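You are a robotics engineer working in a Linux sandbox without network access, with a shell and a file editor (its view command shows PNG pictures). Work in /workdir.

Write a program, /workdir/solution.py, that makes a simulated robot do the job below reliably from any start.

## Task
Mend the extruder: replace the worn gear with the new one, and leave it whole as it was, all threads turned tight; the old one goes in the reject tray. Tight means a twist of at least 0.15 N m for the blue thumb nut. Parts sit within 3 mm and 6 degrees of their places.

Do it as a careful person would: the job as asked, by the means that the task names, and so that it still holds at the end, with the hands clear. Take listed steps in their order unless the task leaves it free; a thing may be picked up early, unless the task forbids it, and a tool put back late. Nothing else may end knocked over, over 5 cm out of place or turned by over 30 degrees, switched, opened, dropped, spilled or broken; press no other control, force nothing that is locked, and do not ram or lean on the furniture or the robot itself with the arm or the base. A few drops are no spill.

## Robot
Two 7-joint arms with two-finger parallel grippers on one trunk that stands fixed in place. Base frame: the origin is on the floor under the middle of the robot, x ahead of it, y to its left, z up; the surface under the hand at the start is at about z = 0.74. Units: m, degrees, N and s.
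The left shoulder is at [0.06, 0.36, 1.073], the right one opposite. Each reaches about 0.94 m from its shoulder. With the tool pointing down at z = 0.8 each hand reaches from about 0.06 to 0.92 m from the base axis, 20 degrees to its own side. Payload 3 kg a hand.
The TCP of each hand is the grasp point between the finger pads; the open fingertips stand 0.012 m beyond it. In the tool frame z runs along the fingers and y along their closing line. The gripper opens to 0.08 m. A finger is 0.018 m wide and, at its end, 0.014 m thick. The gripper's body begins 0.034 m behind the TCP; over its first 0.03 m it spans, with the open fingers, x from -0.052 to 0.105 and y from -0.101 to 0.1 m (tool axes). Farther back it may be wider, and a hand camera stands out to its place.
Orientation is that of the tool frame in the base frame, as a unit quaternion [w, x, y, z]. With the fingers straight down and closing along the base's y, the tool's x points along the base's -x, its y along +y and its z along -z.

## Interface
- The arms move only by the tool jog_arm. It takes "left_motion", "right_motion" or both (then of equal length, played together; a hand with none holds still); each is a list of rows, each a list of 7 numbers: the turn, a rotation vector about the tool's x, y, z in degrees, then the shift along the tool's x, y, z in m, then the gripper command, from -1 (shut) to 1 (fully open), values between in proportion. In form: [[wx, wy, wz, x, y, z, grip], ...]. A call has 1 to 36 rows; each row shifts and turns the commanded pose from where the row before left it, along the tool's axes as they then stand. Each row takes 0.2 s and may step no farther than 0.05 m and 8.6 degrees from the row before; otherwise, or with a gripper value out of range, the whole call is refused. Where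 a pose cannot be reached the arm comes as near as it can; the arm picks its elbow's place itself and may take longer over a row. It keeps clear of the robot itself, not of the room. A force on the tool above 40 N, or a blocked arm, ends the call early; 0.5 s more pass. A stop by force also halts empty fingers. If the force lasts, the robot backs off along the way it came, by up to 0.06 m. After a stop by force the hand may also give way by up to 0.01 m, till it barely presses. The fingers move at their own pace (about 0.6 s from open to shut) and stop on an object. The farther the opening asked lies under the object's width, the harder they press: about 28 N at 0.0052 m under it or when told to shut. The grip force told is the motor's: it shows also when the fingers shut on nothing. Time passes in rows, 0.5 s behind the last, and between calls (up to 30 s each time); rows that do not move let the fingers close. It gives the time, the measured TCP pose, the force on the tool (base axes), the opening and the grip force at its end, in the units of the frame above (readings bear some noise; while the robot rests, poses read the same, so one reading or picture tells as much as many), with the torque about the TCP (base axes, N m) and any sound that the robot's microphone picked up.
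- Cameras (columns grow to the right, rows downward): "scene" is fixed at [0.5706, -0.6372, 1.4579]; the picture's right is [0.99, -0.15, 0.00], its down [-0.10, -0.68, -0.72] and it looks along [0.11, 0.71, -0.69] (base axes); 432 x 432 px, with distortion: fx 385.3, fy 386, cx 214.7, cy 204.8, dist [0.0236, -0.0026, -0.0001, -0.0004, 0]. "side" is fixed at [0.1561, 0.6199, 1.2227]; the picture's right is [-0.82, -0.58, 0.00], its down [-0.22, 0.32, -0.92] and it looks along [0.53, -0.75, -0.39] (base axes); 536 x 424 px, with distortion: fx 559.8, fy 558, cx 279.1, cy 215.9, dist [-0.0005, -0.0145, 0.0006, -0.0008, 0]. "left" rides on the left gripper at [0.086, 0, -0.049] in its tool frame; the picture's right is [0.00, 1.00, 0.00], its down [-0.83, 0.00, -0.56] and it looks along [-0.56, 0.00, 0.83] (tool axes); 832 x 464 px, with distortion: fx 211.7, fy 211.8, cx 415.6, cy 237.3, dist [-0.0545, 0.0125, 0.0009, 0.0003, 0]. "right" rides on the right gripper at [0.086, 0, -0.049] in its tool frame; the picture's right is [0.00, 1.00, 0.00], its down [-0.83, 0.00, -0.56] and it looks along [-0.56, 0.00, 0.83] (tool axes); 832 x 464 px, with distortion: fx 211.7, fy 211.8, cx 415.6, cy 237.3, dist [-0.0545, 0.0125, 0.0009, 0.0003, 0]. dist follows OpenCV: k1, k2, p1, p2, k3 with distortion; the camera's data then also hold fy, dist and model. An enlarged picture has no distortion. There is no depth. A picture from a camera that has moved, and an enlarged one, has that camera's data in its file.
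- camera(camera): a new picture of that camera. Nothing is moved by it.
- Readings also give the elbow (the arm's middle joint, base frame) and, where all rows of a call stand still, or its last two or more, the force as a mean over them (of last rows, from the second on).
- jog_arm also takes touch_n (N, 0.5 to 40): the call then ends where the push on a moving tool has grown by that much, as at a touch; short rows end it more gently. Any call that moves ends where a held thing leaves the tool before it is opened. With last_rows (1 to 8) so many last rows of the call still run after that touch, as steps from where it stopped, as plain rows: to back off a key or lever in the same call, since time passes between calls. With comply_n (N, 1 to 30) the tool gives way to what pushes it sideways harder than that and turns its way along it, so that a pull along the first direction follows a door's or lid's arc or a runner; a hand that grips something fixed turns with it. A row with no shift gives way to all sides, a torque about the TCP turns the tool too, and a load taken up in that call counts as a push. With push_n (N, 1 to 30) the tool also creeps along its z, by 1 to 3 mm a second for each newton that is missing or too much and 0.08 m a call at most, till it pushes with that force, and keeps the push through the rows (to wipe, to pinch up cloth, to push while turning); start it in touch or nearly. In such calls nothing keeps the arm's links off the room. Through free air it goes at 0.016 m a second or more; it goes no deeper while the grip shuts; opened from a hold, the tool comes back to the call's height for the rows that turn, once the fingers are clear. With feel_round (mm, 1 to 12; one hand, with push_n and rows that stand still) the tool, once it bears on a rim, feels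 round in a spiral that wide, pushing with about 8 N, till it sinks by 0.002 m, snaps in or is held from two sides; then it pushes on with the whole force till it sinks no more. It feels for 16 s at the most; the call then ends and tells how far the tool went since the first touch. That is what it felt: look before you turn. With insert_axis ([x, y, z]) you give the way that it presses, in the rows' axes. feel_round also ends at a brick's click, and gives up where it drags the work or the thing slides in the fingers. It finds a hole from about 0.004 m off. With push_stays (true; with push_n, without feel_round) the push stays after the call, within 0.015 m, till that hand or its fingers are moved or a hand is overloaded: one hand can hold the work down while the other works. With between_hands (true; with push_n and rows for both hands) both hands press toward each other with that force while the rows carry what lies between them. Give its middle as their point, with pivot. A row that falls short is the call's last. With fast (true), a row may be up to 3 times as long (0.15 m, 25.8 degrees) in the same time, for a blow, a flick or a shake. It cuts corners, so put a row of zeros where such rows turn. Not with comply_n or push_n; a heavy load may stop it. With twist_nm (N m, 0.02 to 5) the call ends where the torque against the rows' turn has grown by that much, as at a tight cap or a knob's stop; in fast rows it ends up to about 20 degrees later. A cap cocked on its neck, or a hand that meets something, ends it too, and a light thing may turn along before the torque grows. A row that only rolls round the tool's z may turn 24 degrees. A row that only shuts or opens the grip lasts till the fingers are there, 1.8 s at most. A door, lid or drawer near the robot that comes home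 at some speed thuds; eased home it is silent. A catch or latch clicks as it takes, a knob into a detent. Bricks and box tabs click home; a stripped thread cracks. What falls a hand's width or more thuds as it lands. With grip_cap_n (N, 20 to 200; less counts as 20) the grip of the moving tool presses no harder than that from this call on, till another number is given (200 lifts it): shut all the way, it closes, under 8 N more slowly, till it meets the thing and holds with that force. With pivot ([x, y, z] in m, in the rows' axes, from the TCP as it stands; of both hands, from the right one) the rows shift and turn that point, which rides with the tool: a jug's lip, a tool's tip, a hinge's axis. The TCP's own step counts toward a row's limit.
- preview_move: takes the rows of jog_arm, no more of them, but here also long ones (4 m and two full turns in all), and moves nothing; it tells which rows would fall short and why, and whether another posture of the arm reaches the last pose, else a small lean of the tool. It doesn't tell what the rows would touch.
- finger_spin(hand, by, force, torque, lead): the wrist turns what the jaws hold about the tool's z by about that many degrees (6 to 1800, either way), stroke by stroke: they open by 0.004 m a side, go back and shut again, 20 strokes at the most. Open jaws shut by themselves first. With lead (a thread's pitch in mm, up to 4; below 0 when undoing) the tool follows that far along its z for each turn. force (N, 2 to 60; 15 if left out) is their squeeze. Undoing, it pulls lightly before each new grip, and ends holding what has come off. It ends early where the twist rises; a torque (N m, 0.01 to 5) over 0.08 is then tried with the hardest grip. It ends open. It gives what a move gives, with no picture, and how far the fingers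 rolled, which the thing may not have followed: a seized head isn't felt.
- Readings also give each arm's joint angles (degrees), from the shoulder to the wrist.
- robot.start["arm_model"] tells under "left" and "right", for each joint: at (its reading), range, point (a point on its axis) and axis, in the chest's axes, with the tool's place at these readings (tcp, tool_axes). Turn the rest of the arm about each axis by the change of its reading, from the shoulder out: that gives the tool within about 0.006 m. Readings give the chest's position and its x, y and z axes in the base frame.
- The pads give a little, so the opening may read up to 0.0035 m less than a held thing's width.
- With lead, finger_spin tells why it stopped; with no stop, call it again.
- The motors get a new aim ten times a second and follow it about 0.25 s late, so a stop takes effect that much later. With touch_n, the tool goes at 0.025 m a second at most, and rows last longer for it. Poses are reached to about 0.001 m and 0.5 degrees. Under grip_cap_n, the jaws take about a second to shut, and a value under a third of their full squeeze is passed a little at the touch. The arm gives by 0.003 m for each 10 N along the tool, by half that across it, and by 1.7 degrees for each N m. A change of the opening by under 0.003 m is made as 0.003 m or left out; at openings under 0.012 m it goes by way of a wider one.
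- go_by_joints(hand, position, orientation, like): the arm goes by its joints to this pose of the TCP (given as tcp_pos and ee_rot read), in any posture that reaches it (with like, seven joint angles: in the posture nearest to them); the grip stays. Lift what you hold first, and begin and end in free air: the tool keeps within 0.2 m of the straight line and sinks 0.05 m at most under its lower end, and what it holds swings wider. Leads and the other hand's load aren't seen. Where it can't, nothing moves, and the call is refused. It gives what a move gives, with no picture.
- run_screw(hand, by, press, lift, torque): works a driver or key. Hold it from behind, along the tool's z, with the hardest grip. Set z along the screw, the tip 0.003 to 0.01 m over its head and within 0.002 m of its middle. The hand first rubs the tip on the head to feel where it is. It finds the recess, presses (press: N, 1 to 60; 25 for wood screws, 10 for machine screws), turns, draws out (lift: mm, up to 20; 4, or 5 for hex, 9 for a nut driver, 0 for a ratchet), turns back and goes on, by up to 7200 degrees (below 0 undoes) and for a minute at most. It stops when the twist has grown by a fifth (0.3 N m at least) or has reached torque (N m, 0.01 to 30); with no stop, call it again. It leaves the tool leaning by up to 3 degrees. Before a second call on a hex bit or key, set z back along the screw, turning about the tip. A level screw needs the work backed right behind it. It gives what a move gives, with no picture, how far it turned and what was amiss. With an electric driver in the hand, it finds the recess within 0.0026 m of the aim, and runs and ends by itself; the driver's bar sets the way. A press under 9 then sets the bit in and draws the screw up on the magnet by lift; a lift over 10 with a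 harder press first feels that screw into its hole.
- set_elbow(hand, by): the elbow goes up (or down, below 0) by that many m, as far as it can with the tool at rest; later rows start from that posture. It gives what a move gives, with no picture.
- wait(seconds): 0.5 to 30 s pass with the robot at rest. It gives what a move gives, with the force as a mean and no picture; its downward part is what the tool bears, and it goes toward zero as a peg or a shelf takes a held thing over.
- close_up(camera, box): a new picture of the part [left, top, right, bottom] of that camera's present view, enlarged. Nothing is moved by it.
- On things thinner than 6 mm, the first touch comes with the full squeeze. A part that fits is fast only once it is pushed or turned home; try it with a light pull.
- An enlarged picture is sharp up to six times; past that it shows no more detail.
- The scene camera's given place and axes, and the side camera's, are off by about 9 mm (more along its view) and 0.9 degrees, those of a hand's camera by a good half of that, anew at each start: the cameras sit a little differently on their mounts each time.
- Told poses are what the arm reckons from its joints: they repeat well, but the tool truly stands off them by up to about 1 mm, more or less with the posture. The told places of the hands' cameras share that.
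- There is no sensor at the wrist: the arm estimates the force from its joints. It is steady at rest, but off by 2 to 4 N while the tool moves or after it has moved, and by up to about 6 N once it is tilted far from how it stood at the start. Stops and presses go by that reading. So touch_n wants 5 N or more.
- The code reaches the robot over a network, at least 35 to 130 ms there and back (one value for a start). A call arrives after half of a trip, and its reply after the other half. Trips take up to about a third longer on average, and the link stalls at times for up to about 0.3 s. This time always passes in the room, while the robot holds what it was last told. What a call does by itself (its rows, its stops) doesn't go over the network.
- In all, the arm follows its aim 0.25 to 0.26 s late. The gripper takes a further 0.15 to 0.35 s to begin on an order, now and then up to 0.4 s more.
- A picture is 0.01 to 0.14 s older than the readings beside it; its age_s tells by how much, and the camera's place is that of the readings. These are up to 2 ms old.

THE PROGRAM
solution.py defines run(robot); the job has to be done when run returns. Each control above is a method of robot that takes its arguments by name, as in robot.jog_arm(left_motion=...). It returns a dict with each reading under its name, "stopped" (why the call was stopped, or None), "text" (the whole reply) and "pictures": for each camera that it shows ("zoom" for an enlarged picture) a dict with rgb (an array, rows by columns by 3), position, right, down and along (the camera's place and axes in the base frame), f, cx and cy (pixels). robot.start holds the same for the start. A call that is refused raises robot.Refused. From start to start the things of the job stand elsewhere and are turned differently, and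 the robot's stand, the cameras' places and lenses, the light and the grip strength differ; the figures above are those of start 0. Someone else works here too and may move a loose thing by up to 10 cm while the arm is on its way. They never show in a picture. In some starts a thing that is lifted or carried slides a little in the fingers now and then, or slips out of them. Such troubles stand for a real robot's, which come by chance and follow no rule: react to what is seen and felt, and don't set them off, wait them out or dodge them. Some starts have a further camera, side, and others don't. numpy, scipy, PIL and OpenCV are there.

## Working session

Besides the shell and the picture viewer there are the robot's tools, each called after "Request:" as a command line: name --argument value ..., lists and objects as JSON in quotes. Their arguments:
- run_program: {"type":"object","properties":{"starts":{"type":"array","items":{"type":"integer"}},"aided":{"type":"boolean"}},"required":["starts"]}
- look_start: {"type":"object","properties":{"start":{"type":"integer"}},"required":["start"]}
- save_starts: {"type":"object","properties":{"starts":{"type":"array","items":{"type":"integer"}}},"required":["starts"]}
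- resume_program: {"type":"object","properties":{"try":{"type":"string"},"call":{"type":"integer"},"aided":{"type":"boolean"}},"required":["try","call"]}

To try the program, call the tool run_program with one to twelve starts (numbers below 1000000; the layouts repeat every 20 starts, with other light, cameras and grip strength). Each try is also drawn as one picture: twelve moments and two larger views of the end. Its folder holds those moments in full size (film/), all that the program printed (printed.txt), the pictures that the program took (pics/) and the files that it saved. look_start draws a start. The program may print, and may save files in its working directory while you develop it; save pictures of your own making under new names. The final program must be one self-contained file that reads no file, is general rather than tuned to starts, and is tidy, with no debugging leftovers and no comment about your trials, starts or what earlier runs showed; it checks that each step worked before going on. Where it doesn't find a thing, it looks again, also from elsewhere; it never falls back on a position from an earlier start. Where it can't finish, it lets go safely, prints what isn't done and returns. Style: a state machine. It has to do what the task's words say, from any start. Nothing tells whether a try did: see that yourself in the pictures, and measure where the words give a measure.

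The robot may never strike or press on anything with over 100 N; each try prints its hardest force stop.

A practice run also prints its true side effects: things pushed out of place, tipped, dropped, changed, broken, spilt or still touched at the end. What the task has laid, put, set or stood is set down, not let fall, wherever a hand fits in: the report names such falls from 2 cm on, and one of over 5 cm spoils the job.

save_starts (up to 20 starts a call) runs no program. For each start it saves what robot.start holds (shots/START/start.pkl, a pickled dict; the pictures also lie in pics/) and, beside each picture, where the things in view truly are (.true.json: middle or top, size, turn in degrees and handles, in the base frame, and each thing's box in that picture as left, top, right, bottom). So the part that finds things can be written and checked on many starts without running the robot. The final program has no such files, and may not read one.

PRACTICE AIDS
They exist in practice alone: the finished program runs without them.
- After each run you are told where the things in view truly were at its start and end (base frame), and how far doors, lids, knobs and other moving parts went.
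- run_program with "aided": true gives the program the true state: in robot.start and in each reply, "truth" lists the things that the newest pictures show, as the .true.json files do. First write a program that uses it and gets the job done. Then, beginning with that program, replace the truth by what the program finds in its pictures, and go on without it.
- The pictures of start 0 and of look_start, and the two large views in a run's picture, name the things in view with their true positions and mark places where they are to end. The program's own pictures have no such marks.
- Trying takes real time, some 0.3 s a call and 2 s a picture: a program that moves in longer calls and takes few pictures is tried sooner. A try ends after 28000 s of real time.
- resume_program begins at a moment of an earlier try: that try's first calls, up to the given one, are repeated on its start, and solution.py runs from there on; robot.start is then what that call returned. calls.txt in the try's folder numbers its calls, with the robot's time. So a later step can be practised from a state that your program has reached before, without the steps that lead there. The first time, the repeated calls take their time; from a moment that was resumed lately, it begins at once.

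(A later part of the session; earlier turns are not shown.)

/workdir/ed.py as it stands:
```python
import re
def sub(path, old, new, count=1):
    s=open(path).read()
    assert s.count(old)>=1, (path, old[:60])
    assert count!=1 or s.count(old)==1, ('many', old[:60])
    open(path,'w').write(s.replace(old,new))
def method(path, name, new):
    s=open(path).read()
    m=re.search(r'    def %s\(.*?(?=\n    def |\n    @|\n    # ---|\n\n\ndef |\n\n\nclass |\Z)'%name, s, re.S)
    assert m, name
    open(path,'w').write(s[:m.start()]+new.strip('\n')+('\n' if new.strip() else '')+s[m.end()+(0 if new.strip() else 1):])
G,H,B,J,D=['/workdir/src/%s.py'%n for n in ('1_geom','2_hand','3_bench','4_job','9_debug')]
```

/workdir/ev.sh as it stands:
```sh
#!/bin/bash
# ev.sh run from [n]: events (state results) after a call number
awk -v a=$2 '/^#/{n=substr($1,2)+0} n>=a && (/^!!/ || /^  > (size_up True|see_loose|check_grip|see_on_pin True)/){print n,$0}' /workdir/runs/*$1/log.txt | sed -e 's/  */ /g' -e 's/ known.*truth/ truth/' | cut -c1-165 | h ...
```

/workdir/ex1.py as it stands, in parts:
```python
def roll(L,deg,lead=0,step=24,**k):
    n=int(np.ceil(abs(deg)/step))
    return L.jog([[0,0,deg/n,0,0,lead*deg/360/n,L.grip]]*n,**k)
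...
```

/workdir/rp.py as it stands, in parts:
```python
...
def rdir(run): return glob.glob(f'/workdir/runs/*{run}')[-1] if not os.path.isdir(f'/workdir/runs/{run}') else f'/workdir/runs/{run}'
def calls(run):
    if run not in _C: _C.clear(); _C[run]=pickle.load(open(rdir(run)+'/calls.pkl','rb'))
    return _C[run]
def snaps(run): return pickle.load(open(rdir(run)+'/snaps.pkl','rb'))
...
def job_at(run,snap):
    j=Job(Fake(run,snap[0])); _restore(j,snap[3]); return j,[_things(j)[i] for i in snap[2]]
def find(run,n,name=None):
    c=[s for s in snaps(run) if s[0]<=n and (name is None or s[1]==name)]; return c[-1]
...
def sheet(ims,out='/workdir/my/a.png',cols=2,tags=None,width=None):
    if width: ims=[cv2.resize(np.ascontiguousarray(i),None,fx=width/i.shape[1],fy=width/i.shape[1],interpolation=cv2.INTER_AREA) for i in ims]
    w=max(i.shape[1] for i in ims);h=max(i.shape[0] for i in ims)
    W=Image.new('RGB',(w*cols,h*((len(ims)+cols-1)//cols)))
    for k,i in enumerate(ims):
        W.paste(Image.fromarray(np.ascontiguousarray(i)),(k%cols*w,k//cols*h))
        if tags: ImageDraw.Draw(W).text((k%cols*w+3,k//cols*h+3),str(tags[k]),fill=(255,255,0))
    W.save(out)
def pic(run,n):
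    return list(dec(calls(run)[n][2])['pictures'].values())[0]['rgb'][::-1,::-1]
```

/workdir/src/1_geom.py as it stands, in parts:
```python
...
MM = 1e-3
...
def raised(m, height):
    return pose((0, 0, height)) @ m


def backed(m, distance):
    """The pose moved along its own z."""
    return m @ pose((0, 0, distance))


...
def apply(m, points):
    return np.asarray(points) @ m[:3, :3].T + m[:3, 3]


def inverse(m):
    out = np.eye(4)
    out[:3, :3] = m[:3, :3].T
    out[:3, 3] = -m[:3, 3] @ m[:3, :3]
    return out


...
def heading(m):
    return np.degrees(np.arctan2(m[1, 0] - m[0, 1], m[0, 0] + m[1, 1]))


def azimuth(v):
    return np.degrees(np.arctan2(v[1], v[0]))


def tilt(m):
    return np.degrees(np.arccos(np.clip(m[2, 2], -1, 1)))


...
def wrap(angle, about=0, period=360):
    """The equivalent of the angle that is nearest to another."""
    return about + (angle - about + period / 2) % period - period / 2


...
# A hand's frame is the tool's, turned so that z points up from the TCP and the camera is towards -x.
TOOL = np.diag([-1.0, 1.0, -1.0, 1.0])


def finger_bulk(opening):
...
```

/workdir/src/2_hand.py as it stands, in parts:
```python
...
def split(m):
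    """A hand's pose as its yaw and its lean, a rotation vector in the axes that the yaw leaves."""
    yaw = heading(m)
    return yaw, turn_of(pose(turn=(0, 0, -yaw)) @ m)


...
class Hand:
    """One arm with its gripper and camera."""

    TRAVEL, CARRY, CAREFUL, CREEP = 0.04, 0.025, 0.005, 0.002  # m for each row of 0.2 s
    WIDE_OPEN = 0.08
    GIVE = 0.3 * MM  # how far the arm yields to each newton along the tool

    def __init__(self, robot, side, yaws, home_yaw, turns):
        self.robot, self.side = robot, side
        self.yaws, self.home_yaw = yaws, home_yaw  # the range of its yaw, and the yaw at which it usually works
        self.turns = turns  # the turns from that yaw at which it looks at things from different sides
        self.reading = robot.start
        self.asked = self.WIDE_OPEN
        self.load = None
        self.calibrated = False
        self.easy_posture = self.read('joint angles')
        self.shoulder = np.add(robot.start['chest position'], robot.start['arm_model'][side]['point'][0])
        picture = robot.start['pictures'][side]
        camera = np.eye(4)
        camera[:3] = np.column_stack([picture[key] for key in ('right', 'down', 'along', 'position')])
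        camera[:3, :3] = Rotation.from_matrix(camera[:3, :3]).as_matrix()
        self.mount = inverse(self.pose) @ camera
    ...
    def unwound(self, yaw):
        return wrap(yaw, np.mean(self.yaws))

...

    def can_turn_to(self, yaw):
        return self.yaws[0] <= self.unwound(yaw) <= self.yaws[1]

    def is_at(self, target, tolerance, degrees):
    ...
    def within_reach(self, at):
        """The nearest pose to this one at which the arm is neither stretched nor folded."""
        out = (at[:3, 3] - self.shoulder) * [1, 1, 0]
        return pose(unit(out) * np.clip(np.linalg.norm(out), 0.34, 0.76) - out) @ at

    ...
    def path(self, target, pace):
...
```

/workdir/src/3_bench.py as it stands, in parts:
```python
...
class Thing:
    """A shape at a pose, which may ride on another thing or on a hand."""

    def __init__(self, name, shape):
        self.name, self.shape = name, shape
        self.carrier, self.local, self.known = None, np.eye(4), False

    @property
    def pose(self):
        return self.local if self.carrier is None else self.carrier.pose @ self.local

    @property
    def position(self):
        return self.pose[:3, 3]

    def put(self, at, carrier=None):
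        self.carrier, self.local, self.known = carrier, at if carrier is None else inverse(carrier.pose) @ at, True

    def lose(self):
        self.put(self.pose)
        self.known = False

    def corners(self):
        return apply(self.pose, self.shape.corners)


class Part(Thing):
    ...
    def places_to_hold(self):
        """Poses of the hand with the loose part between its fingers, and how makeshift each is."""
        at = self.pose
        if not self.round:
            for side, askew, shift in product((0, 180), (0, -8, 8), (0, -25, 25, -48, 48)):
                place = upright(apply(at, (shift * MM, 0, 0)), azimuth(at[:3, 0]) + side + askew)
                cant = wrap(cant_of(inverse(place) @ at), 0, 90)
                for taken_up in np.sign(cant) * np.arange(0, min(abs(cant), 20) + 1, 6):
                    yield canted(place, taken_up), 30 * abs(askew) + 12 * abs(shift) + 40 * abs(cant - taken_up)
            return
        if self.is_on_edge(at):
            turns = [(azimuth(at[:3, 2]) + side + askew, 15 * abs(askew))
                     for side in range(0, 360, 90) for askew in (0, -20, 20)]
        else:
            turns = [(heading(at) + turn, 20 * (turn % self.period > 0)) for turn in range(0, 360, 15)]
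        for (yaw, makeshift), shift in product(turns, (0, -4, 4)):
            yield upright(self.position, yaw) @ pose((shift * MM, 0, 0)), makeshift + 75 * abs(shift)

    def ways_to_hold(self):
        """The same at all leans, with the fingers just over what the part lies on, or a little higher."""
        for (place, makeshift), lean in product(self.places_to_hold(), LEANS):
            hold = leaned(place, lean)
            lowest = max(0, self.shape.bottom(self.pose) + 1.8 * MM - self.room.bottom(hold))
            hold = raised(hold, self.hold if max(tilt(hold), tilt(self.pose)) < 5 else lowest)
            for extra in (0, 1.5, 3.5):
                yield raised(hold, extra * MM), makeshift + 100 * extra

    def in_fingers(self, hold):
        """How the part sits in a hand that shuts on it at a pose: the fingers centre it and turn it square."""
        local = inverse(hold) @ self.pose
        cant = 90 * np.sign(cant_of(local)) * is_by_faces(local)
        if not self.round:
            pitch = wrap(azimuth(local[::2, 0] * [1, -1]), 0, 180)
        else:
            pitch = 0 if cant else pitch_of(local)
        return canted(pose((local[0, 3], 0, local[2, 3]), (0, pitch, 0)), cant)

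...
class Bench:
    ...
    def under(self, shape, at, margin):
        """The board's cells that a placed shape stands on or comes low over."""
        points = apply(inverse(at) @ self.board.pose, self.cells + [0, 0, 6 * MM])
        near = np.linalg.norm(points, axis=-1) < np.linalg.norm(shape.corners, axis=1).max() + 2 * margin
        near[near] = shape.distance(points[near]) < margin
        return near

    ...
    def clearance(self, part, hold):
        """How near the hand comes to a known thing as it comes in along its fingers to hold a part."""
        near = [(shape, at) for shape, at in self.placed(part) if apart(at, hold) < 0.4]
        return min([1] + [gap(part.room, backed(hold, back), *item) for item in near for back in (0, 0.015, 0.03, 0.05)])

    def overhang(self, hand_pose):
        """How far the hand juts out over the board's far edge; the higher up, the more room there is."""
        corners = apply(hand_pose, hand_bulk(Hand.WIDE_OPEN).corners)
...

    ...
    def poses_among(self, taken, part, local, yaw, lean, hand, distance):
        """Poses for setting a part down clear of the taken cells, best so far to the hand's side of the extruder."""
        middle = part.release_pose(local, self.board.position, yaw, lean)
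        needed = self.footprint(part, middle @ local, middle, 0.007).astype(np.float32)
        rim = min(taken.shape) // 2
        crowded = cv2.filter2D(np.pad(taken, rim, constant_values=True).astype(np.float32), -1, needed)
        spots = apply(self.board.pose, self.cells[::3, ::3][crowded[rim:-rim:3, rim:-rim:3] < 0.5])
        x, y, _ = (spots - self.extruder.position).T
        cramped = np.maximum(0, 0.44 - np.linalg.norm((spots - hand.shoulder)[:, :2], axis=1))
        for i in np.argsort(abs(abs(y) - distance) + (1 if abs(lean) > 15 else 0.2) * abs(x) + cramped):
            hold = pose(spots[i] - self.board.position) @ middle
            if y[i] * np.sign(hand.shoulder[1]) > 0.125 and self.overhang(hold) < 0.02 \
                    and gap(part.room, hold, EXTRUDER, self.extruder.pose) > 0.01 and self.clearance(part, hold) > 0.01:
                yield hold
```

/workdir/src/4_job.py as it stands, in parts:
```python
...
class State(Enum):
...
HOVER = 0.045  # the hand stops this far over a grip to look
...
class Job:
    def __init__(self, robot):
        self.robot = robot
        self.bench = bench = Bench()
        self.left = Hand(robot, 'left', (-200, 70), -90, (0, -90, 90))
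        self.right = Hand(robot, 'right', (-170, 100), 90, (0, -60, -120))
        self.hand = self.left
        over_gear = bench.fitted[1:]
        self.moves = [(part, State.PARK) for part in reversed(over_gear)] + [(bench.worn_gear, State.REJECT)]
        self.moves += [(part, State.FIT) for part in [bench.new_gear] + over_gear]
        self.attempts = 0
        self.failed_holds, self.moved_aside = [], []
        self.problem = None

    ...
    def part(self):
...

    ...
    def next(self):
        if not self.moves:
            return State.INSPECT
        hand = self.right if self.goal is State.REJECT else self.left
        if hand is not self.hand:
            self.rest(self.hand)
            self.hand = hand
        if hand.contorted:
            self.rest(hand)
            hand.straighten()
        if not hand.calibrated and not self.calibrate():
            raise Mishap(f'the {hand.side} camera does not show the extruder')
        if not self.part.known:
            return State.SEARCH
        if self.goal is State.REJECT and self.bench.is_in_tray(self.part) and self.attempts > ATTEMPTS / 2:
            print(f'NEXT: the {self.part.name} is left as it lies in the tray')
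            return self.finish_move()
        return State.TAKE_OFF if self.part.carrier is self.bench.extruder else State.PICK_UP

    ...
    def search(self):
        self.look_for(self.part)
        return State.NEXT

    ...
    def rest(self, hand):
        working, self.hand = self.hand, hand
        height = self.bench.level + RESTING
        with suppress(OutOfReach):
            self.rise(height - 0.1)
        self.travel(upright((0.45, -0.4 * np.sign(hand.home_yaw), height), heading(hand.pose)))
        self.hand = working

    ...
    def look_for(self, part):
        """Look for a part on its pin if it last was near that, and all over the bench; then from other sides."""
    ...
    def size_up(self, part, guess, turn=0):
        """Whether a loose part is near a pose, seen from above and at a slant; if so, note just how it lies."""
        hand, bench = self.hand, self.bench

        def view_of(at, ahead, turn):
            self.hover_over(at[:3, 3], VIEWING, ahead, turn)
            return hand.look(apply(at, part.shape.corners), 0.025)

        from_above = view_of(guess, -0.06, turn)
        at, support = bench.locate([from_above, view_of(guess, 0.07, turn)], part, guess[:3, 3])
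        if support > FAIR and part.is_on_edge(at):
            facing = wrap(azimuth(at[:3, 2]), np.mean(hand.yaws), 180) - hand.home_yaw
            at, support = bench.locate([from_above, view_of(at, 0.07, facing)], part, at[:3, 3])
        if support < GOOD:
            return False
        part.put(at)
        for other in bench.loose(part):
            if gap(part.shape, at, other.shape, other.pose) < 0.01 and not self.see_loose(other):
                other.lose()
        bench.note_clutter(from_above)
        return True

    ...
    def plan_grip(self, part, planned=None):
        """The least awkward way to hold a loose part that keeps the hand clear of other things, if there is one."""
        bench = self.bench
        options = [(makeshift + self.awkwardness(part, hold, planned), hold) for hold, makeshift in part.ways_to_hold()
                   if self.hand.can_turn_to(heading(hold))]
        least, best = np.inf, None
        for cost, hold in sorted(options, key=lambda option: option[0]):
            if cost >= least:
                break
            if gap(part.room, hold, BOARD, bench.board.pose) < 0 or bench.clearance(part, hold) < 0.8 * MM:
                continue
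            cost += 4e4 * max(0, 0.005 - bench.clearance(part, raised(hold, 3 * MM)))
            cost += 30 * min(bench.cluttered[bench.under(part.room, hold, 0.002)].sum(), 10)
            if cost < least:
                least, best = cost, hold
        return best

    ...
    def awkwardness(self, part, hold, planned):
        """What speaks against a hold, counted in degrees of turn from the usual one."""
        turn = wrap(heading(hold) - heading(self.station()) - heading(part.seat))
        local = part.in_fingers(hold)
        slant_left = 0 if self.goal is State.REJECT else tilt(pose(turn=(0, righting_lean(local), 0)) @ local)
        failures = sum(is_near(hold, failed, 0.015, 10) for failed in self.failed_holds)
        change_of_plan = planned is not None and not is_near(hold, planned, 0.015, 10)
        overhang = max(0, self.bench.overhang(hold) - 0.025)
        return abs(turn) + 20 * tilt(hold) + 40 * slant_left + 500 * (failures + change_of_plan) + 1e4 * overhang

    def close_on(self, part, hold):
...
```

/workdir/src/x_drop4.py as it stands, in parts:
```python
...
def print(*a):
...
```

```bash
cd /workdir && cat > tl2.py <<'EOF'
# tl2.py run from to name : per call: hand pose relative to the extruder with both leans, opening, truth of a part
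from rp import *
import sys
run,a,b,name=sys.argv[1],int(sys.argv[2]),int(sys.argv[3]),sys.argv[4]
L=calls(run); T={int(l.split()[0][1:]):l.split() for l in open(rdir(run)+'/log.txt') if l[0]=='#'}
E=np.array([t for t in L[0][2]['truth'] if 'cover' in t['name']][0]['centre'])*[1,1,0]+[0,0,0.748]
for n in range(a,min(b+1,len(L))):
    r=L[n][2]; w=T[n][2] if T[n][1].endswith('s') and T[n][1][0].isdigit() else T[n][1]
    h='right' if 'right_motion' in L[n][1] else 'left'
    if h+'_tcp_pos' not in r: continue
    m=np.eye(4); m[:3,:3]=Rotation.from_quat(np.roll(r[h+'_ee_rot'],-1)).as_matrix(); m=m@TOOL; y,l=split(m)
    s=f"{n} {w[-18:]:18} {np.round((np.array(r[h+'_tcp_pos'])-E)*1e3,1)} y{y:.0f} c{l[0]:.0f} l{l[1]:.0f} op{r[h+'_opening']*1e3:.1f} F{np.round(r[h+'_wrist_force'])} {'STOP' if r['stopped'] else ''}"
    print(s,[(np.round((np.array(t['centre'])-E)*1e3).tolist(),t['yaw'],t['tilt']) for t in r.get('truth',[]) if name in t['name']])
EOF
python3 tl2.py 025_start2 232 237 cover; echo; python3 tl2.py 025_start2 676 680 cover; echo; python3 tl2.py 025_start2 797 803 cover; echo; python3 tl2.py 025_start2 817 820 cover; echo; python3 tl2.py 025_start4 570 575 cover; echo;  python3 tl2.py 025_start4 594 598 cover; echo; python3 tl2.py 025_start11 676 680 cover; echo; python3 tl2.py 025_start14 287 292 cover; echo; python3 tl2.py 025_start14 333 338 cover
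```

```text
232 e_on/approach/feel [-48.   81.5  27.3] y-108 c18 l-11 op49.6 F[ 2. -2.  3.]  [([-55.0, 57.0, 11.0], -106.0, 23)]
233 close_on/reach/go  [-47.9  81.8  27.1] y-108 c18 l-12 op49.6 F[ 2. -2.  3.]  [([-55.0, 57.0, 11.0], -106.0, 23)]
234 close_on/reach/go  [-48.   81.7  28.3] y-108 c18 l-12 op49.6 F[ 2. -1.  2.]  [([-55.0, 57.0, 11.0], -106.0, 23)]
235 close_on/reach/go  [-48.1  82.   27.9] y-108 c18 l-11 op49.6 F[ 2. -1.  2.]  [([-55.0, 57.0, 11.0], -106.0, 23)]
236 e_on/close_on/grip [-48.4  82.1  28.8] y-108 c18 l-11 op0.0 F[ 0. -1.  4.]  [([-59.0, 56.0, 11.0], -111.0, 18)]
237 _code/recover/grip [-48.7  82.1  28.3] y-108 c18 l-11 op12.0 F[ 1. -1.  3.]  [([-64.0, 60.0, 10.0], -121.0, 18)]

676 e_on/approach/feel [-57.1 120.6  25.7] y-79 c-18 l0 op49.7 F[-3.  1.  1.]  [([-62.0, 145.0, 12.0], -80.0, 27)]
677 close_on/reach/go  [-57.9 119.9  26.1] y-80 c-18 l0 op49.7 F[-2.  1.  1.]  [([-62.0, 145.0, 12.0], -80.0, 27)]
678 close_on/reach/go  [-57.3 120.1  25.8] y-80 c-18 l-0 op49.7 F[-3.  0.  1.]  [([-62.0, 145.0, 12.0], -80.0, 27)]
679 e_on/close_on/grip [-57.1 119.9  27.2] y-80 c-18 l-0 op9.3 F[-2.  1.  0.] STOP [([-48.0, 148.0, 4.0], -85.0, 0)]
680 _code/recover/grip [-57.2 120.1  27.3] y-80 c-18 l-0 op21.0 F[-2.  1. -0.]  [([-48.0, 148.0, 4.0], -85.0, 0)]

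797 close_on/reach/go  [-109.8  126.4   44.4] y-90 c18 l0 op49.5 F[ 2. -0.  2.]  [([-104.0, 126.0, 13.0], -91.0, 147)]
798 e_on/approach/feel [-104.   126.1   25.5] y-91 c18 l0 op49.5 F[3. 1. 3.]  [([-104.0, 126.0, 13.0], -91.0, 147)]
799 close_on/reach/go  [-104.8  126.9   25.4] y-90 c18 l0 op49.5 F[3. 1. 3.]  [([-104.0, 126.0, 13.0], -91.0, 147)]
800 close_on/reach/go  [-104.1  126.1   26.5] y-91 c18 l0 op49.5 F[2. 0. 2.]  [([-104.0, 126.0, 13.0], -91.0, 147)]
801 close_on/reach/go  [-104.2  126.3   25.5] y-90 c18 l-0 op49.5 F[ 3. -0.  2.]  [([-104.0, 126.0, 13.0], -91.0, 147)]
802 e_on/close_on/grip [-104.7  126.2   29.9] y-90 c18 l-0 op0.0 F[-0. -1. 13.]  [([-116.0, 126.0, 9.0], -90.0, 162)]
803 _code/recover/grip [-104.9  126.2   29.9] y-90 c18 l-0 op12.0 F[ 2. -1.  2.]  [([-117.0, 126.0, 4.0], -90.0, 180)]

817 close_on/reach/go  [-117.1  126.6   34. ] y-90 c0 l0 op50.0 F[-1. -0.  1.]  [([-117.0, 126.0, 4.0], -90.0, 180)]
818 close_on/reach/go  [-117.2  126.6   33.9] y-90 c0 l0 op50.0 F[-1.  0.  1.]  [([-117.0, 126.0, 4.0], -90.0, 180)]
819 e_on/approach/feel [-115.8  125.8   25.9] y-90 c0 l0 op50.0 F[-2.  0.  2.] STOP [([-117.0, 126.0, 4.0], -90.0, 180)]
820 _code/recover/grip [-115.8  125.8   25.9] y-90 c0 l0 op62.0 F[-2.  0.  1.]  [([-117.0, 126.0, 4.0], -90.0, 180)]

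570 e_on/approach/feel [-60.1  67.   27.8] y-85 c18 l-11 op49.7 F[ 1.  1. -1.]  [([-60.0, 44.0, 9.0], 90.0, 164)]
571 close_on/reach/go  [-59.2  66.6  26.8] y-85 c18 l-12 op49.7 F[ 2.  0. -2.]  [([-60.0, 44.0, 9.0], 90.0, 164)]
572 close_on/reach/go  [-60.1  67.2  26.4] y-84 c18 l-12 op49.7 F[ 2. -0. -1.]  [([-60.0, 44.0, 9.0], 90.0, 164)]
573 close_on/reach/go  [-59.3  66.5  27.6] y-84 c18 l-12 op49.7 F[ 2. -1. -0.]  [([-60.0, 44.0, 9.0], 90.0, 164)]
574 e_on/close_on/grip [-59.3  66.2  27.7] y-84 c18 l-12 op0.0 F[ 1. -2. -0.]  [([-59.0, 43.0, 9.0], 88.0, 162)]
575 _code/recover/grip [-59.3  66.2  27.7] y-84 c18 l-12 op12.0 F[ 1. -2. -0.]  [([-59.0, 43.0, 9.0], 88.0, 162)]

594 close_on/reach/go  [-57.   90.8  26.5] y-92 c18 l-0 op49.8 F[2. 0. 0.]  [([-59.0, 43.0, 9.0], 88.0, 162)]
595 close_on/reach/go  [-56.9  90.9  25.7] y-92 c18 l-0 op49.8 F[ 2. -2.  0.]  [([-59.0, 43.0, 9.0], 88.0, 162)]
596 close_on/reach/go  [-57.6  91.7  25.9] y-92 c18 l-0 op49.8 F[ 2. -2. -0.]  [([-59.0, 43.0, 9.0], 88.0, 162)]
597 e_on/close_on/grip [-57.4  91.3  26.5] y-92 c18 l0 op0.0 F[ 0. -0. -1.]  [([-59.0, 43.0, 9.0], 88.0, 162)]
598 _code/recover/grip [-57.4  91.3  26.5] y-92 c18 l0 op12.0 F[ 0. -0. -1.]  [([-59.0, 43.0, 9.0], 88.0, 162)]

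676 close_on/reach/go  [-58.7 -75.1  46.6] y-87 c19 l19 op50.0 F[ 2.  0. -3.]  [([-52.0, -20.0, 11.0], -91.0, 23)]
677 e_on/approach/feel [-52.7 -68.6  27.8] y-87 c18 l20 op50.0 F[ 2.  0. -2.]  [([-52.0, -20.0, 11.0], -91.0, 23)]
678 close_on/reach/go  [-52.5 -68.4  28.1] y-87 c18 l19 op50.0 F[ 2. -1. -0.]  [([-52.0, -20.0, 11.0], -91.0, 23)]
679 e_on/close_on/grip [-52.8 -69.4  30.2] y-87 c18 l19 op0.0 F[ 0. -1.  4.]  [([-60.0, -20.0, 10.0], -88.0, 18)]
680 _code/recover/grip [-53.  -69.5  30.4] y-87 c18 l19 op12.0 F[ 1. -1. -1.]  [([-60.0, -20.0, 9.0], -89.0, 17)]

287 e_on/approach/feel [-95.  119.5  26. ] y-37 c18 l0 op50.2 F[ 1. -0.  2.]  [([-94.0, 119.0, 13.0], 143.0, 146)]
288 close_on/reach/go  [-93.8 119.9  26. ] y-37 c18 l0 op50.2 F[1. 0. 1.]  [([-94.0, 119.0, 13.0], 143.0, 146)]
289 close_on/reach/go  [-94.6 118.4  26. ] y-37 c18 l0 op50.2 F[1. 1. 2.]  [([-94.0, 119.0, 13.0], 143.0, 146)]
290 close_on/reach/go  [-94.2 119.5  25.6] y-37 c18 l0 op50.2 F[2. 0. 1.]  [([-94.0, 119.0, 13.0], 143.0, 146)]
291 e_on/close_on/grip [-93.1 116.7  35.6] y-37 c18 l-0 op16.0 F[-1.  0. 18.]  [([-95.0, 115.0, 17.0], 143.0, 126)]
292 _code/recover/grip [-93.  116.7  35.6] y-37 c18 l-0 op28.1 F[ 1. -0.  1.]  [([-92.0, 117.0, 17.0], 143.0, 57)]

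333 e_on/approach/feel [-54.8  78.3  24.6] y-89 c18 l-0 op49.8 F[2. 0. 1.]  [([-55.0, 78.0, 10.0], 91.0, 19)]
334 close_on/reach/go  [-55.8  78.   27.4] y-89 c18 l-0 op49.8 F[ 2.  1. -0.]  [([-55.0, 78.0, 10.0], 91.0, 19)]
335 close_on/reach/go  [-55.5  78.4  25.7] y-89 c18 l0 op49.8 F[ 2.  1. -0.]  [([-55.0, 78.0, 10.0], 91.0, 19)]
336 close_on/reach/go  [-55.9  77.1  26.3] y-89 c18 l0 op49.8 F[2. 1. 0.]  [([-55.0, 78.0, 10.0], 91.0, 19)]
337 e_on/close_on/grip [-56.4  77.6  26.8] y-89 c18 l0 op0.0 F[ 1. -0.  2.]  [([-56.0, 77.0, 9.0], 90.0, 18)]
338 _code/recover/grip [-55.8  77.4  27.1] y-89 c18 l0 op12.2 F[-0. -1.  4.]  [([-56.0, 77.0, 9.0], 90.0, 18)]
```

```bash
cd /workdir && cat > k1.py <<'EOF'
# joint 7 against yaw - azimuth of the wrist, and the wrist's distance
from rp import *
import sys
R={'left':[], 'right':[]}
for d in sorted(glob.glob('runs/02[015]*')):
    L=calls(os.path.basename(d))
    for name,k,r in L:
        for h in R:
            if h+'_motion' in k:
                m=pose(r[h+'_tcp_pos']); m[:3,:3]=Rotation.from_quat(np.roll(r[h+'_ee_rot'],-1)).as_matrix(); m=m@TOOL
                w=backed(m,0.207)[:3,3]-[0.06,0.36 if h=='left' else -0.36,1.073]
                j=r[h+'_joint angles']; y,l=split(m)
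                R[h].append((y,azimuth(w),np.linalg.norm(w),l[1],l[0],*j,'short' in r['text']))
pickle.dump(R,open('my/k1.pkl','wb'))
for h in R:
    A=np.array(R[h]); print(h,len(A))
    for s in (1,-1):
        e=wrap(A[:,11]-s*(A[:,0]-A[:,1])); print(s,np.percentile(e,[0,1,10,50,90,99,100]).round())
    print('dist',np.percentile(A[:,2],[0,1,50,99,100]).round(3),'j7',np.percentile(A[:,11],[0,1,50,99,100]))
    print(A[A[:,-1]>0][::3][:25].round(2))
EOF
python3 k1.py
```

```text
left 15715
1 [-140.  -57.  -17.    2.   16.   47.  120.]
-1 [-180. -178. -155.  -86.  155.  178.  180.]
dist [0.26 0.34 0.59 0.77 0.81] j7 [-209.3 -175.5  -62.2   89.   118.6]
[[ -90.16  -55.72    0.75    0.16   -0.     55.8    42.     -0.2    72.9     0.     65.2   -34.5     1.  ]
 [   0.    -60.62    0.72    0.34    0.23   82.7    43.6   -28.6    84.6    23.2    58.1    48.3     1.  ]
 [ 179.89  -46.06    0.63   -0.11    0.23  163.8   -80.7   -91.5   102.3   -81.1    86.4   -94.4     1.  ]
 [-179.54  -37.26    0.69   -0.11   -0.    163.8   -84.8   -90.     88.4   -84.7    90.2  -107.3     1.  ]
 [ 180.    -38.57    0.68   -0.11   -0.11  163.9   -79.6   -89.9    89.9   -79.5    90.3  -106.2     1.  ]
 [-179.43  -40.41    0.67    0.11    0.34  163.6   -75.9   -92.     93.3   -76.     86.9  -103.2     1.  ]
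 [-178.85  -41.82    0.66    0.11    0.34  163.8   -75.4   -91.7    95.    -75.6    86.7  -100.7     1.  ]
 [ -89.11  -27.46    0.81   -0.08    0.24   24.7    74.1    10.1    26.1    -9.9    80.    -59.8     1.  ]
 [ -89.68  -26.23    0.81   -0.      0.32   24.9    76.4     5.8    21.8    -5.8    81.7   -62.6     1.  ]
 [ -89.6   -28.52    0.81   -0.16   -0.16   27.9    74.      2.4    25.8    -2.1    80.4   -60.7     1.  ]
 [ -88.94  -24.52    0.81  -11.93   -0.03   23.     82.6     7.9    24.      3.1    68.4   -66.2     1.  ]
 [ -89.35  -24.57    0.81  -11.94    0.01   21.9    79.8     9.9    32.      1.4    63.4   -66.7     1.  ]
 [ -89.03  -27.54    0.81    0.16    0.     26.     74.4     6.     25.4    -6.     80.5   -60.5     1.  ]
 [ -89.84  -58.94    0.72    0.24    0.08   66.9    40.5   -10.2    84.7     7.8    55.6   -35.3     1.  ]
 [ -89.92  -55.38    0.75   -0.24   -0.08   61.9    45.2    -9.4    72.      7.7    63.3   -38.1     1.  ]
 [ 180.    -58.35    0.72   -0.     -0.23   65.8    41.4    -9.6    83.2     7.6    56.3  -125.7     1.  ]
 [ 179.77  -55.42    0.75    0.      0.11   62.6    45.2   -10.5    71.6     8.4    63.8  -128.8     1.  ]
 [   0.    -42.8     0.66    0.      0.11  163.8   -83.5   -90.3    97.1   -83.7    89.     80.9     1.  ]
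 [   0.23  -47.69    0.63    0.23    0.12  163.7   -80.6   -90.    104.6   -80.8    87.7    88.3     1.  ]
 [  -0.11  -35.74    0.7    -0.23   -0.23  163.7   -77.    -90.6    85.4   -77.1    90.2    69.      1.  ]
 [   0.46  -39.56    0.68   -0.57   -0.69  163.5   -77.8   -88.9    91.6   -78.2    89.9    75.8     1.  ]
 [   0.46  -39.13    0.68   -0.57   -0.69  163.6   -77.7   -89.     90.8   -78.1    90.     75.      1.  ]
 [   1.03  -39.1     0.68   -0.57   -0.69  163.8   -77.6   -89.1    90.4   -78.     90.     75.3     1.  ]
 [   1.49  -39.21    0.68   -0.56   -0.69  164.    -77.5   -89.1    90.3   -77.9    90.     75.9     1.  ]
 [   1.49  -39.21    0.68   -0.56   -0.69  164.    -77.5   -89.1    90.3   -77.9    90.     75.9     1.  ]]
right 862
1 [-179. -175. -148. -111.  138.  177.  180.]
-1 [-83. -72.  -8.   2.   6.  11.  14.]
dist [0.42 0.44 0.59 0.77 0.77] j7 [-153.9  -149.8   -55.3   112.74  119.  ]
[]
```

```bash
cd /workdir && n=$(./ev.sh 025_start14 0 900 | grep "STAGED new gear" | cut -d' ' -f1); ./ev.sh 025_start14 $n 12; python3 tl2.py 025_start14 $((n+12)) $((n+45)) "new gear" | cut -c1-170; tail -3 runs/025_start14/printed.txt | cut -c1-200
```

```text
760 !! STAGED new gear 6 75 [([-8.0, 189.0, 9.0], 90)]
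774 > size_up True new gear err [-0.2 -0.6 0.9] yaw -105.7/164.0 tilt 90.0/90 at [0.676, 0.189, 0.757]
777 > see_loose True new gear err [-1.3 -1.1 0.8] yaw -106.1/164.0 tilt 90.0/90 at [0.676, 0.189, 0.757]
779 !! pick_up Mishap the left hand met something on its way
794 > size_up True new gear err [-0.1 -0.4 1.1] yaw -105.9/164.0 tilt 90.0/90 at [0.676, 0.189, 0.757]
797 > see_loose True new gear err [ 0. -0.1 1.1] yaw -106.0/164.0 tilt 90.0/90 at [0.676, 0.189, 0.757]
802 !! pick_up Mishap the left hand met something on its way
814 > size_up True new gear err [-0. -0.7 1. ] yaw -105.6/164.0 tilt 90.0/90 at [0.676, 0.189, 0.757]
817 > see_loose True new gear err [-0.3 -0.4 1. ] yaw -105.6/164.0 tilt 90.0/90 at [0.676, 0.189, 0.757]
822 !! pick_up Mishap the left hand met something on its way
834 > size_up True new gear err [ 0.1 -0.3 1.2] yaw -105.6/164.0 tilt 90.0/90 at [0.676, 0.189, 0.757]
837 > see_loose True new gear err [-0.9 -0.9 1.2] yaw -105.8/164.0 tilt 90.0/90 at [0.676, 0.189, 0.757]
773 ver_over/travel/go [  9.7 255.3 155.5] y-105 c-0 l0 op80.2 F[ 2. -0.  0.]  [([-9.0, 189.0, 9.0], 164.0, 90)]
775 pick_up/travel/go  [-24.  168.8 142.8] y54 c-1 l-33 op32.3 F[ 1. -0. -0.]  [([-9.0, 189.0, 9.0], 164.0, 90)]
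776 k_up/approach/feel [-24.3 168.8  54.6] y54 c0 l-33 op32.3 F[-0.  0. -0.]  [([-9.0, 189.0, 9.0], 164.0, 90)]
778 e_on/approach/feel [-17.2 179.2  33.6] y54 c0 l-33 op32.3 F[1. 1. 0.]  [([-9.0, 189.0, 9.0], 164.0, 90)]
779 e_on/approach/feel [-14.7 181.7  28.9] y54 c0 l-33 op32.3 F[1. 1. 0.] STOP [([-9.0, 189.0, 9.0], 164.0, 90)]
780 _code/recover/grip [-15.  181.3  29. ] y54 c-0 l-33 op44.5 F[1. 1. 3.]  [([-9.0, 189.0, 9.0], 164.0, 90)]
781 over/back_off/feel [-29.3 161.5  66.3] y54 c-0 l-33 op44.5 F[1. 1. 0.]  [([-9.0, 189.0, 9.0], 164.0, 90)]
782 recover/rise/go    [-29.5 161.9 154.9] y54 c-0 l-33 op44.5 F[1. 1. 0.]  [([-9.0, 189.0, 9.0], 164.0, 90)]
783 /_run_code/recover [-29.5 161.8 154.8] y54 c-0 l-33 op44.5 F[1. 1. 0.]  [([-9.0, 189.0, 9.0], 164.0, 90)]
784 rest/rise/go       [-29.  161.5 250.8] y54 c-0 l-33 op44.5 F[ 2.  2. -1.]  [([-9.0, 189.0, 9.0], 164.0, 90)]
785 rest/travel/go     [-234.3  400.   352. ] y54 c0 l-0 op44.5 F[ 3.  1. -1.]  [([-9.0, 189.0, 9.0], 164.0, 90)]
786 de/next/straighten [-234.5  400.2  351.5] y0 c0 l-0 op44.5 F[1. 0. 0.]  [([-9.0, 189.0, 9.0], 164.0, 90)]
787 ver_over/travel/go [-10.1 167.2 209.9] y-90 c-0 l-0 op80.2 F[2. 1. 0.]  [([-9.0, 189.0, 9.0], 164.0, 90)]
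789 ver_over/travel/go [ -7.7 128.5 156.6] y-90 c0 l-0 op80.2 F[ 2.  1. -1.]  [([-9.0, 189.0, 9.0], 164.0, 90)]
791 ver_over/travel/go [ -7.9 257.6 155.2] y-90 c0 l-0 op80.2 F[ 2.  1. -0.]  [([-9.0, 189.0, 9.0], 164.0, 90)]
793 ver_over/travel/go [ 10.4 255.3 155.9] y-106 c-0 l0 op80.2 F[ 2.  0. -0.]  [([-9.0, 189.0, 9.0], 164.0, 90)]
795 pick_up/travel/go  [-12.6 173.6 142.2] y-106 c0 l20 op31.9 F[ 1.  2. -0.]  [([-9.0, 189.0, 9.0], 164.0, 90)]
796 k_up/approach/feel [-13.4 173.3  58.6] y-106 c-0 l20 op31.9 F[ 2.  1. -0.]  [([-9.0, 189.0, 9.0], 164.0, 90)]
798 e_on/approach/feel [-11.2 183.   35. ] y-106 c-0 l20 op31.9 F[ 2.  0. -0.]  [([-9.0, 189.0, 9.0], 164.0, 90)]
799 close_on/reach/go  [-10.9 181.6  36.3] y-106 c-0 l20 op31.9 F[ 2.  0. -0.]  [([-9.0, 189.0, 9.0], 164.0, 90)]
800 close_on/reach/go  [-10.9 182.6  35.4] y-106 c0 l20 op31.9 F[ 2.  0. -0.]  [([-9.0, 189.0, 9.0], 164.0, 90)]
801 close_on/reach/go  [-10.5 182.6  35.8] y-106 c-0 l20 op31.9 F[1. 1. 0.]  [([-9.0, 189.0, 9.0], 164.0, 90)]
802 e_on/approach/feel [ -8.9 185.8  26.6] y-106 c-0 l20 op31.9 F[1. 1. 0.] STOP [([-9.0, 189.0, 9.0], 164.0, 90)]
803 _code/recover/grip [ -9.9 185.1  26.8] y-106 c-0 l20 op44.1 F[ 1.  1. -1.]  [([-9.0, 189.0, 9.0], 164.0, 90)]
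804 over/back_off/feel [-14.2 170.9  68.3] y-106 c-0 l20 op44.1 F[1. 1. 0.]  [([-9.0, 189.0, 9.0], 164.0, 90)]
805 recover/rise/go    [-13.7 172.1 155.2] y-106 c-0 l20 op44.1 F[ 2.  2. -1.]  [([-9.0, 189.0, 9.0], 164.0, 90)]
PICK_UP: the left hand met something on its way
PICK_UP: the left hand met something on its way
Not done: the left hand met something on its way. Still to do: fit the new gear, fit the bearing, fit the cover, fit the thumb nut, fit the thumb nut, fit the feed wheel.
```

```bash
cd /workdir && cat > bel.py <<'EOF'
# bel.py run call : believed and true places
from rp import *
run,n=sys.argv[1],int(sys.argv[2])
s=find(run,n); j,_=job_at(run,s); E=j.bench.extruder.position; print(s[:2])
for p in j.bench.parts: print(p.name,p.known,'loose' if p.carrier is None else '',np.round((p.position-E)*1e3),round(tilt(p.pose)))
for k in range(n,n-8,-1):
    T=calls(run)[k][2].get('truth')
    if T: print(k,[(t['name'],np.round((np.array(t['centre'])-E)*1e3).tolist(),t['tilt']) for t in T if np.linalg.norm(np.array(t['centre'])-E)<0.4 and t['name']!='reject tray']); break
EOF
python3 bel.py 025_start14 777; python3 -c "
from rp import *
ims=[pic('025_start14',n) for n in (788,790,792,797)]
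sheet(ims,width=480,cols=2)
"
```

```text
(776, 'see_loose')
worn gear True loose [ -68. -239.   13.] 90
bearing True loose [  8. 129.   4.] 0
cover True loose [ 21. 291.   4.] 0
thumb nut True loose [ 43. 171.   7.] 0
thumb nut False loose [-80. 133.   7.] 0
feed wheel True loose [-94. 207.   7.] 0
new gear True loose [ -9. 189.   9.] 90Traceback (most recent call last):
  File "/workdir/bel.py", line 8, in <module>
    if T: print(k,[(t['name'],np.round((np.array(t['centre'])-E)*1e3).tolist(),t['tilt']) for t in T if np.linalg.norm(np.array(t['centre'])-E)<0.4 and t['name']!='reject tray']); break
                                                                                                                                ~^^^^^^^^^^
KeyError: 'centre'
```

View /workdir/my/a.png

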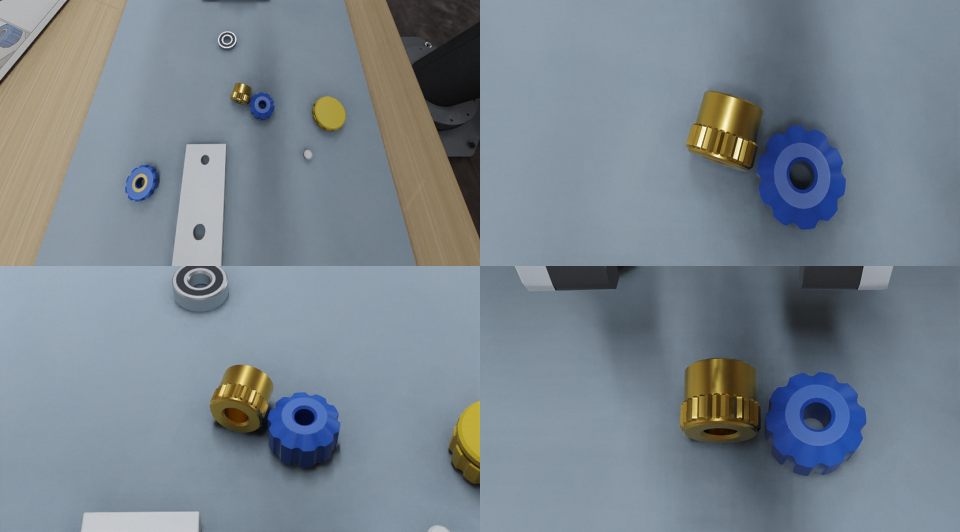

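```bash
cd /workdir && rm -rf src_025 && cp -r src src_025 && sed -i "s/for t in T if np/for t in T if 'centre' in t and np/" bel.py && cat > e1.py <<'EOF'
from ed import *
sub(H,"""    GIVE = 0.3 * MM  # how far the arm yields to each newton along the tool

    def __init__(self, robot, side, yaws, home_yaw, turns):
        self.robot, self.side = robot, side
        self.yaws, self.home_yaw = yaws, home_yaw  # the range of its yaw, and the yaw at which it usually works
        self.turns = turns  # the turns from that yaw at which it looks at things from different sides
""","""    GIVE = 0.3 * MM  # how far the arm yields to each newton along the tool
    LENGTH, REACH = 0.207, 0.77  # from the wrist to the TCP, and from the shoulder to the wrist of an outstretched arm

    def __init__(self, robot, side, turns):
        self.robot, self.side = robot, side
        self.outward = 1 if side == 'left' else -1  # the sign of y on its side of the robot
        self.home_yaw, self.middle_yaw = -90 * self.outward, -65 * self.outward  # where it works; mid-range
        self.turns = turns  # the turns from the home yaw at which it looks at things from different sides
""")
sub(H,"return wrap(yaw, np.mean(self.yaws))","return wrap(yaw, self.middle_yaw)")
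sub(H,"""    def can_turn_to(self, yaw):
        return self.yaws[0] <= self.unwound(yaw) <= self.yaws[1]
""","""    def arm_to(self, at):
        \"\"\"The line from the shoulder to the wrist, for a pose of the hand.\"\"\"
        return backed(at, self.LENGTH)[:3, 3] - self.shoulder

    def can_turn_to(self, at):
        return -195 < self.outward * (self.unwound(heading(at)) - azimuth(self.arm_to(at))) < 110
""")
sub(H,"np.clip(np.linalg.norm(out), 0.34, 0.76)","np.clip(np.linalg.norm(out), 0.34, self.REACH - 0.01)")
sub(B,"y[i] * np.sign(hand.shoulder[1]) > 0.125","y[i] * hand.outward > 0.125")
sub(B,"np.arange(0, min(abs(cant), 20) + 1, 6)","np.arange(0, min(abs(cant), 20) + 1, 4)")
sub(B,"""            for extra in (0, 1.5, 3.5):
                yield raised(hold, extra * MM), makeshift + 100 * extra
""","""            for extra in (0, 1.5, 3.5):
                bite = self.bite(raised(hold, extra * MM)) / MM
                if bite > 2.2:
                    yield raised(hold, extra * MM), makeshift + 100 * extra + 200 * max(0, 5 - bite)

    def bite(self, hold):
        \"\"\"How far the pads overlap the sides that they would shut on; the lesser of the two.\"\"\"
        points = apply(inverse(hold) @ self.pose, self.shape.skin)
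        _, y, z = points[abs(points[:, 0]) < 9 * MM].T
        sides = [z[across > across.max(initial=-1) - 1.5 * MM] for across in (y, -y)]
        return min(min(side.max(initial=-1) - PADS[0], PADS[1] - side.min(initial=1)) for side in sides)
""")
sub(G,"""TOOL = np.diag([-1.0, 1.0, -1.0, 1.0])
""","""TOOL = np.diag([-1.0, 1.0, -1.0, 1.0])
PADS = (-12 * MM, 6 * MM)  # where the pads begin and end along z
""")
sub(J,"""        self.left = Hand(robot, 'left', (-200, 70), -90, (0, -90, 90))
        self.right = Hand(robot, 'right', (-170, 100), 90, (0, -60, -120))
""","""        self.left, self.right = Hand(robot, 'left', (0, -90, 90)), Hand(robot, 'right', (0, -60, -120))
""")
sub(J,"""    @property
    def goal(self):
        return self.moves[0][1]
""","""    @property
    def goal(self):
        return self.moves[0][1]

    @property
    def wanted(self):
        \"\"\"The part of the next move, unless another one has gone astray: that might lie in the way.\"\"\"
        return next((part for part in [self.part] + self.bench.parts if not part.known), self.part)
""")
sub(J,"hand = self.right if self.goal is State.REJECT else self.left","hand = self.right if self.wanted is self.bench.worn_gear else self.left")
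sub(J,"""        if not self.part.known:
            return State.SEARCH
""","""        if not self.wanted.known:
            return State.SEARCH
""")
sub(J,"self.look_for(self.part)\n","self.look_for(self.wanted)\n")
sub(J,"(0.45, -0.4 * np.sign(hand.home_yaw), height)","(0.45, 0.4 * hand.outward, height)")
sub(J,"np.mean(hand.yaws), 180)","hand.middle_yaw, 180)")
sub(J,"if self.hand.can_turn_to(heading(hold))]","if self.hand.can_turn_to(hold)]")
sub(J,"""            cost += 30 * min(bench.cluttered[bench.under(part.room, hold, 0.002)].sum(), 10)
""","""            clutter = min(bench.cluttered[bench.under(part.room, hold, 0.002)].sum(), 10)
            cost += clutter * (30 + 100 * len(self.failed_holds))
""")
sub(J,"""        overhang = max(0, self.bench.overhang(hold) - 0.025)
        return abs(turn) + 20 * tilt(hold) + 40 * slant_left + 500 * (failures + change_of_plan) + 1e4 * overhang
""","""        too_far = max(0, self.bench.overhang(hold) - 0.025)
        too_far += 2 * max(0, np.linalg.norm(self.hand.arm_to(backed(hold, HOVER))) - Hand.REACH)
        return abs(turn) + 20 * tilt(hold) + 40 * slant_left + 500 * (failures + change_of_plan) + 1e4 * too_far
""")
EOF
python3 e1.py; grep -n "yaws" src/[1-49]_*.py; cat > w4.py <<'EOF'
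# plan_grip on recorded states: w4.py run:call ...
from rp import *
import sys
for a in sys.argv[1:]:
    run,n=a.split(':'); s=[s for s in snaps(run) if s[0]<=int(n) and s[1]=='see_loose'][-1] if a[-1]!='p' else None
    if s[0]<int(n)-3: s=find(run,int(n),'pick_up')
    j,_=job_at(run,s); p=j.part; E=j.bench.extruder.position; j.failed_holds=[]
    t=time.time(); h=j.plan_grip(p); tag=f'{a} {p.name} {np.round((p.position-E)*1e3)} tilt {tilt(p.pose):.0f}:'
    if h is None: print(tag,None); continue
    y,l=split(h); loc=p.in_fingers(h)
    print(tag,np.round((h[:3,3]-p.position)*1e3,1),round(y),np.round(l),'bite %.1f'%(p.bite(h)*1e3),'clear %.1f'%(j.bench.clearance(p,h)*1e3),'arm %.3f'%np.linalg.norm(j.hand.arm_to(backed(h,HOVER))),'%.1fs'%(time.time()-t))
EOF
python3 w4.py 025_start0:761 025_start0:221 025_start2:230 025_start2:674 025_start2:793 025_start4:590 025_start11:673 025_start14:282 025_start14:328 025_start14:777 025_start0:297 025_start0:485 025_start0:358 025_start0:409 025_start0:714 023_start72:299
```

```text
src/9_debug.py:86:            if k not in ('yaws', 'home_yaw', 'turns'): setattr(h, k, v.copy() if isinstance(v, np.ndarray) else v)
025_start0:761 cover [-41.   1.  13.] tilt 0: [-0.5 48.  12.7] 91 [ 0. 46.  0.] bite 5.0 clear 1.7 arm 0.609 7.0s
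025_start0:221 cover [-56. -36.  10.] tilt 16: [  4.2 -47.8   9.3] -85 [ 8. -0. -0.] bite 5.2 clear 2.5 arm 0.702 2.6s
025_start2:230 cover [-55.  56.  11.] tilt 22: [ 6.9 24.  11.6] 72 [-8. 34. -0.] bite 2.8 clear 3.2 arm 0.577 12.9s
025_start2:674 cover [-62. 144.  12.] tilt 26: [  8.8 -47.2   5.1] -79 [-4.  0. -0.] bite 3.6 clear 4.6 arm 0.624 2.8s
025_start2:793 cover [-104.  125.   13.] tilt 33: [0.  0.  3.5] -90 [ 4. -0. -0.] bite 3.2 clear 40.5 arm 0.538 1.2s
025_start4:590 cover [-58.  41.  10.] tilt 18: [ 1.6 48.   4.5] -92 [ 0.  0. -0.] bite 5.8 clear 6.5 arm 0.409 2.1s
025_start11:673 cover [-51. -21.  11.] tilt 24: [ -0.4 -48.   11.1] -88 [ 8. 34.  0.] bite 2.9 clear 2.0 arm 0.652 13.0s
025_start14:282 cover [-94. 119.  13.] tilt 35: [-19.9  15.1   3.1] -37 [ 4. -0. -0.] bite 3.1 clear 7.1 arm 0.558 1.0s
025_start14:328 cover [-54.  78.  10.] tilt 19: [0.  0.  6.3] -81 [ 4. -0. -0.] bite 4.9 clear 3.4 arm 0.625 1.0s
025_start14:777 new gear [ -9. 189.   9.] tilt 90: [0.  0.  7.3] 54 [  0. -33.  -0.] bite 8.5 clear 8.2 arm 0.613 1.7s
025_start0:297 bearing [ 3. 77.  8.] tilt 33: [0.2 4.  9.8] 88 [ 0. 34.  0.] bite 5.5 clear 0.9 arm 0.657 10.4s
025_start0:485 bearing [-20.   6.  57.] tilt 0: [ 0.  0. 12.] 3 [  0. -12.  -0.] bite 4.7 clear 1.9 arm 0.657 5.2s
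025_start0:358 worn gear [ -10. -135.    9.] tilt 90: [0.  0.  4.3] 88 [0. 0. 0.] bite 12.5 clear 24.5 arm 0.656 0.3s
025_start0:409 new gear [-15.  84.   7.] tilt 0: [0.  0.  8.7] -89 [ -0. -24.  -0.] bite 12.2 clear 0.9 arm 0.638 7.2s
025_start0:714 cover [ 4. 81. 58.] tilt 47: [0. 0. 0.] -95 [-4.  0. -0.] bite 18.9 clear 10.9 arm 0.705 0.3s
023_start72:299 feed wheel [-16. 127.   7.] tilt 0: [0. 0. 6.] -74 [0. 0. 0.] bite 12.4 clear 10.6 arm 0.608 0.5s
```

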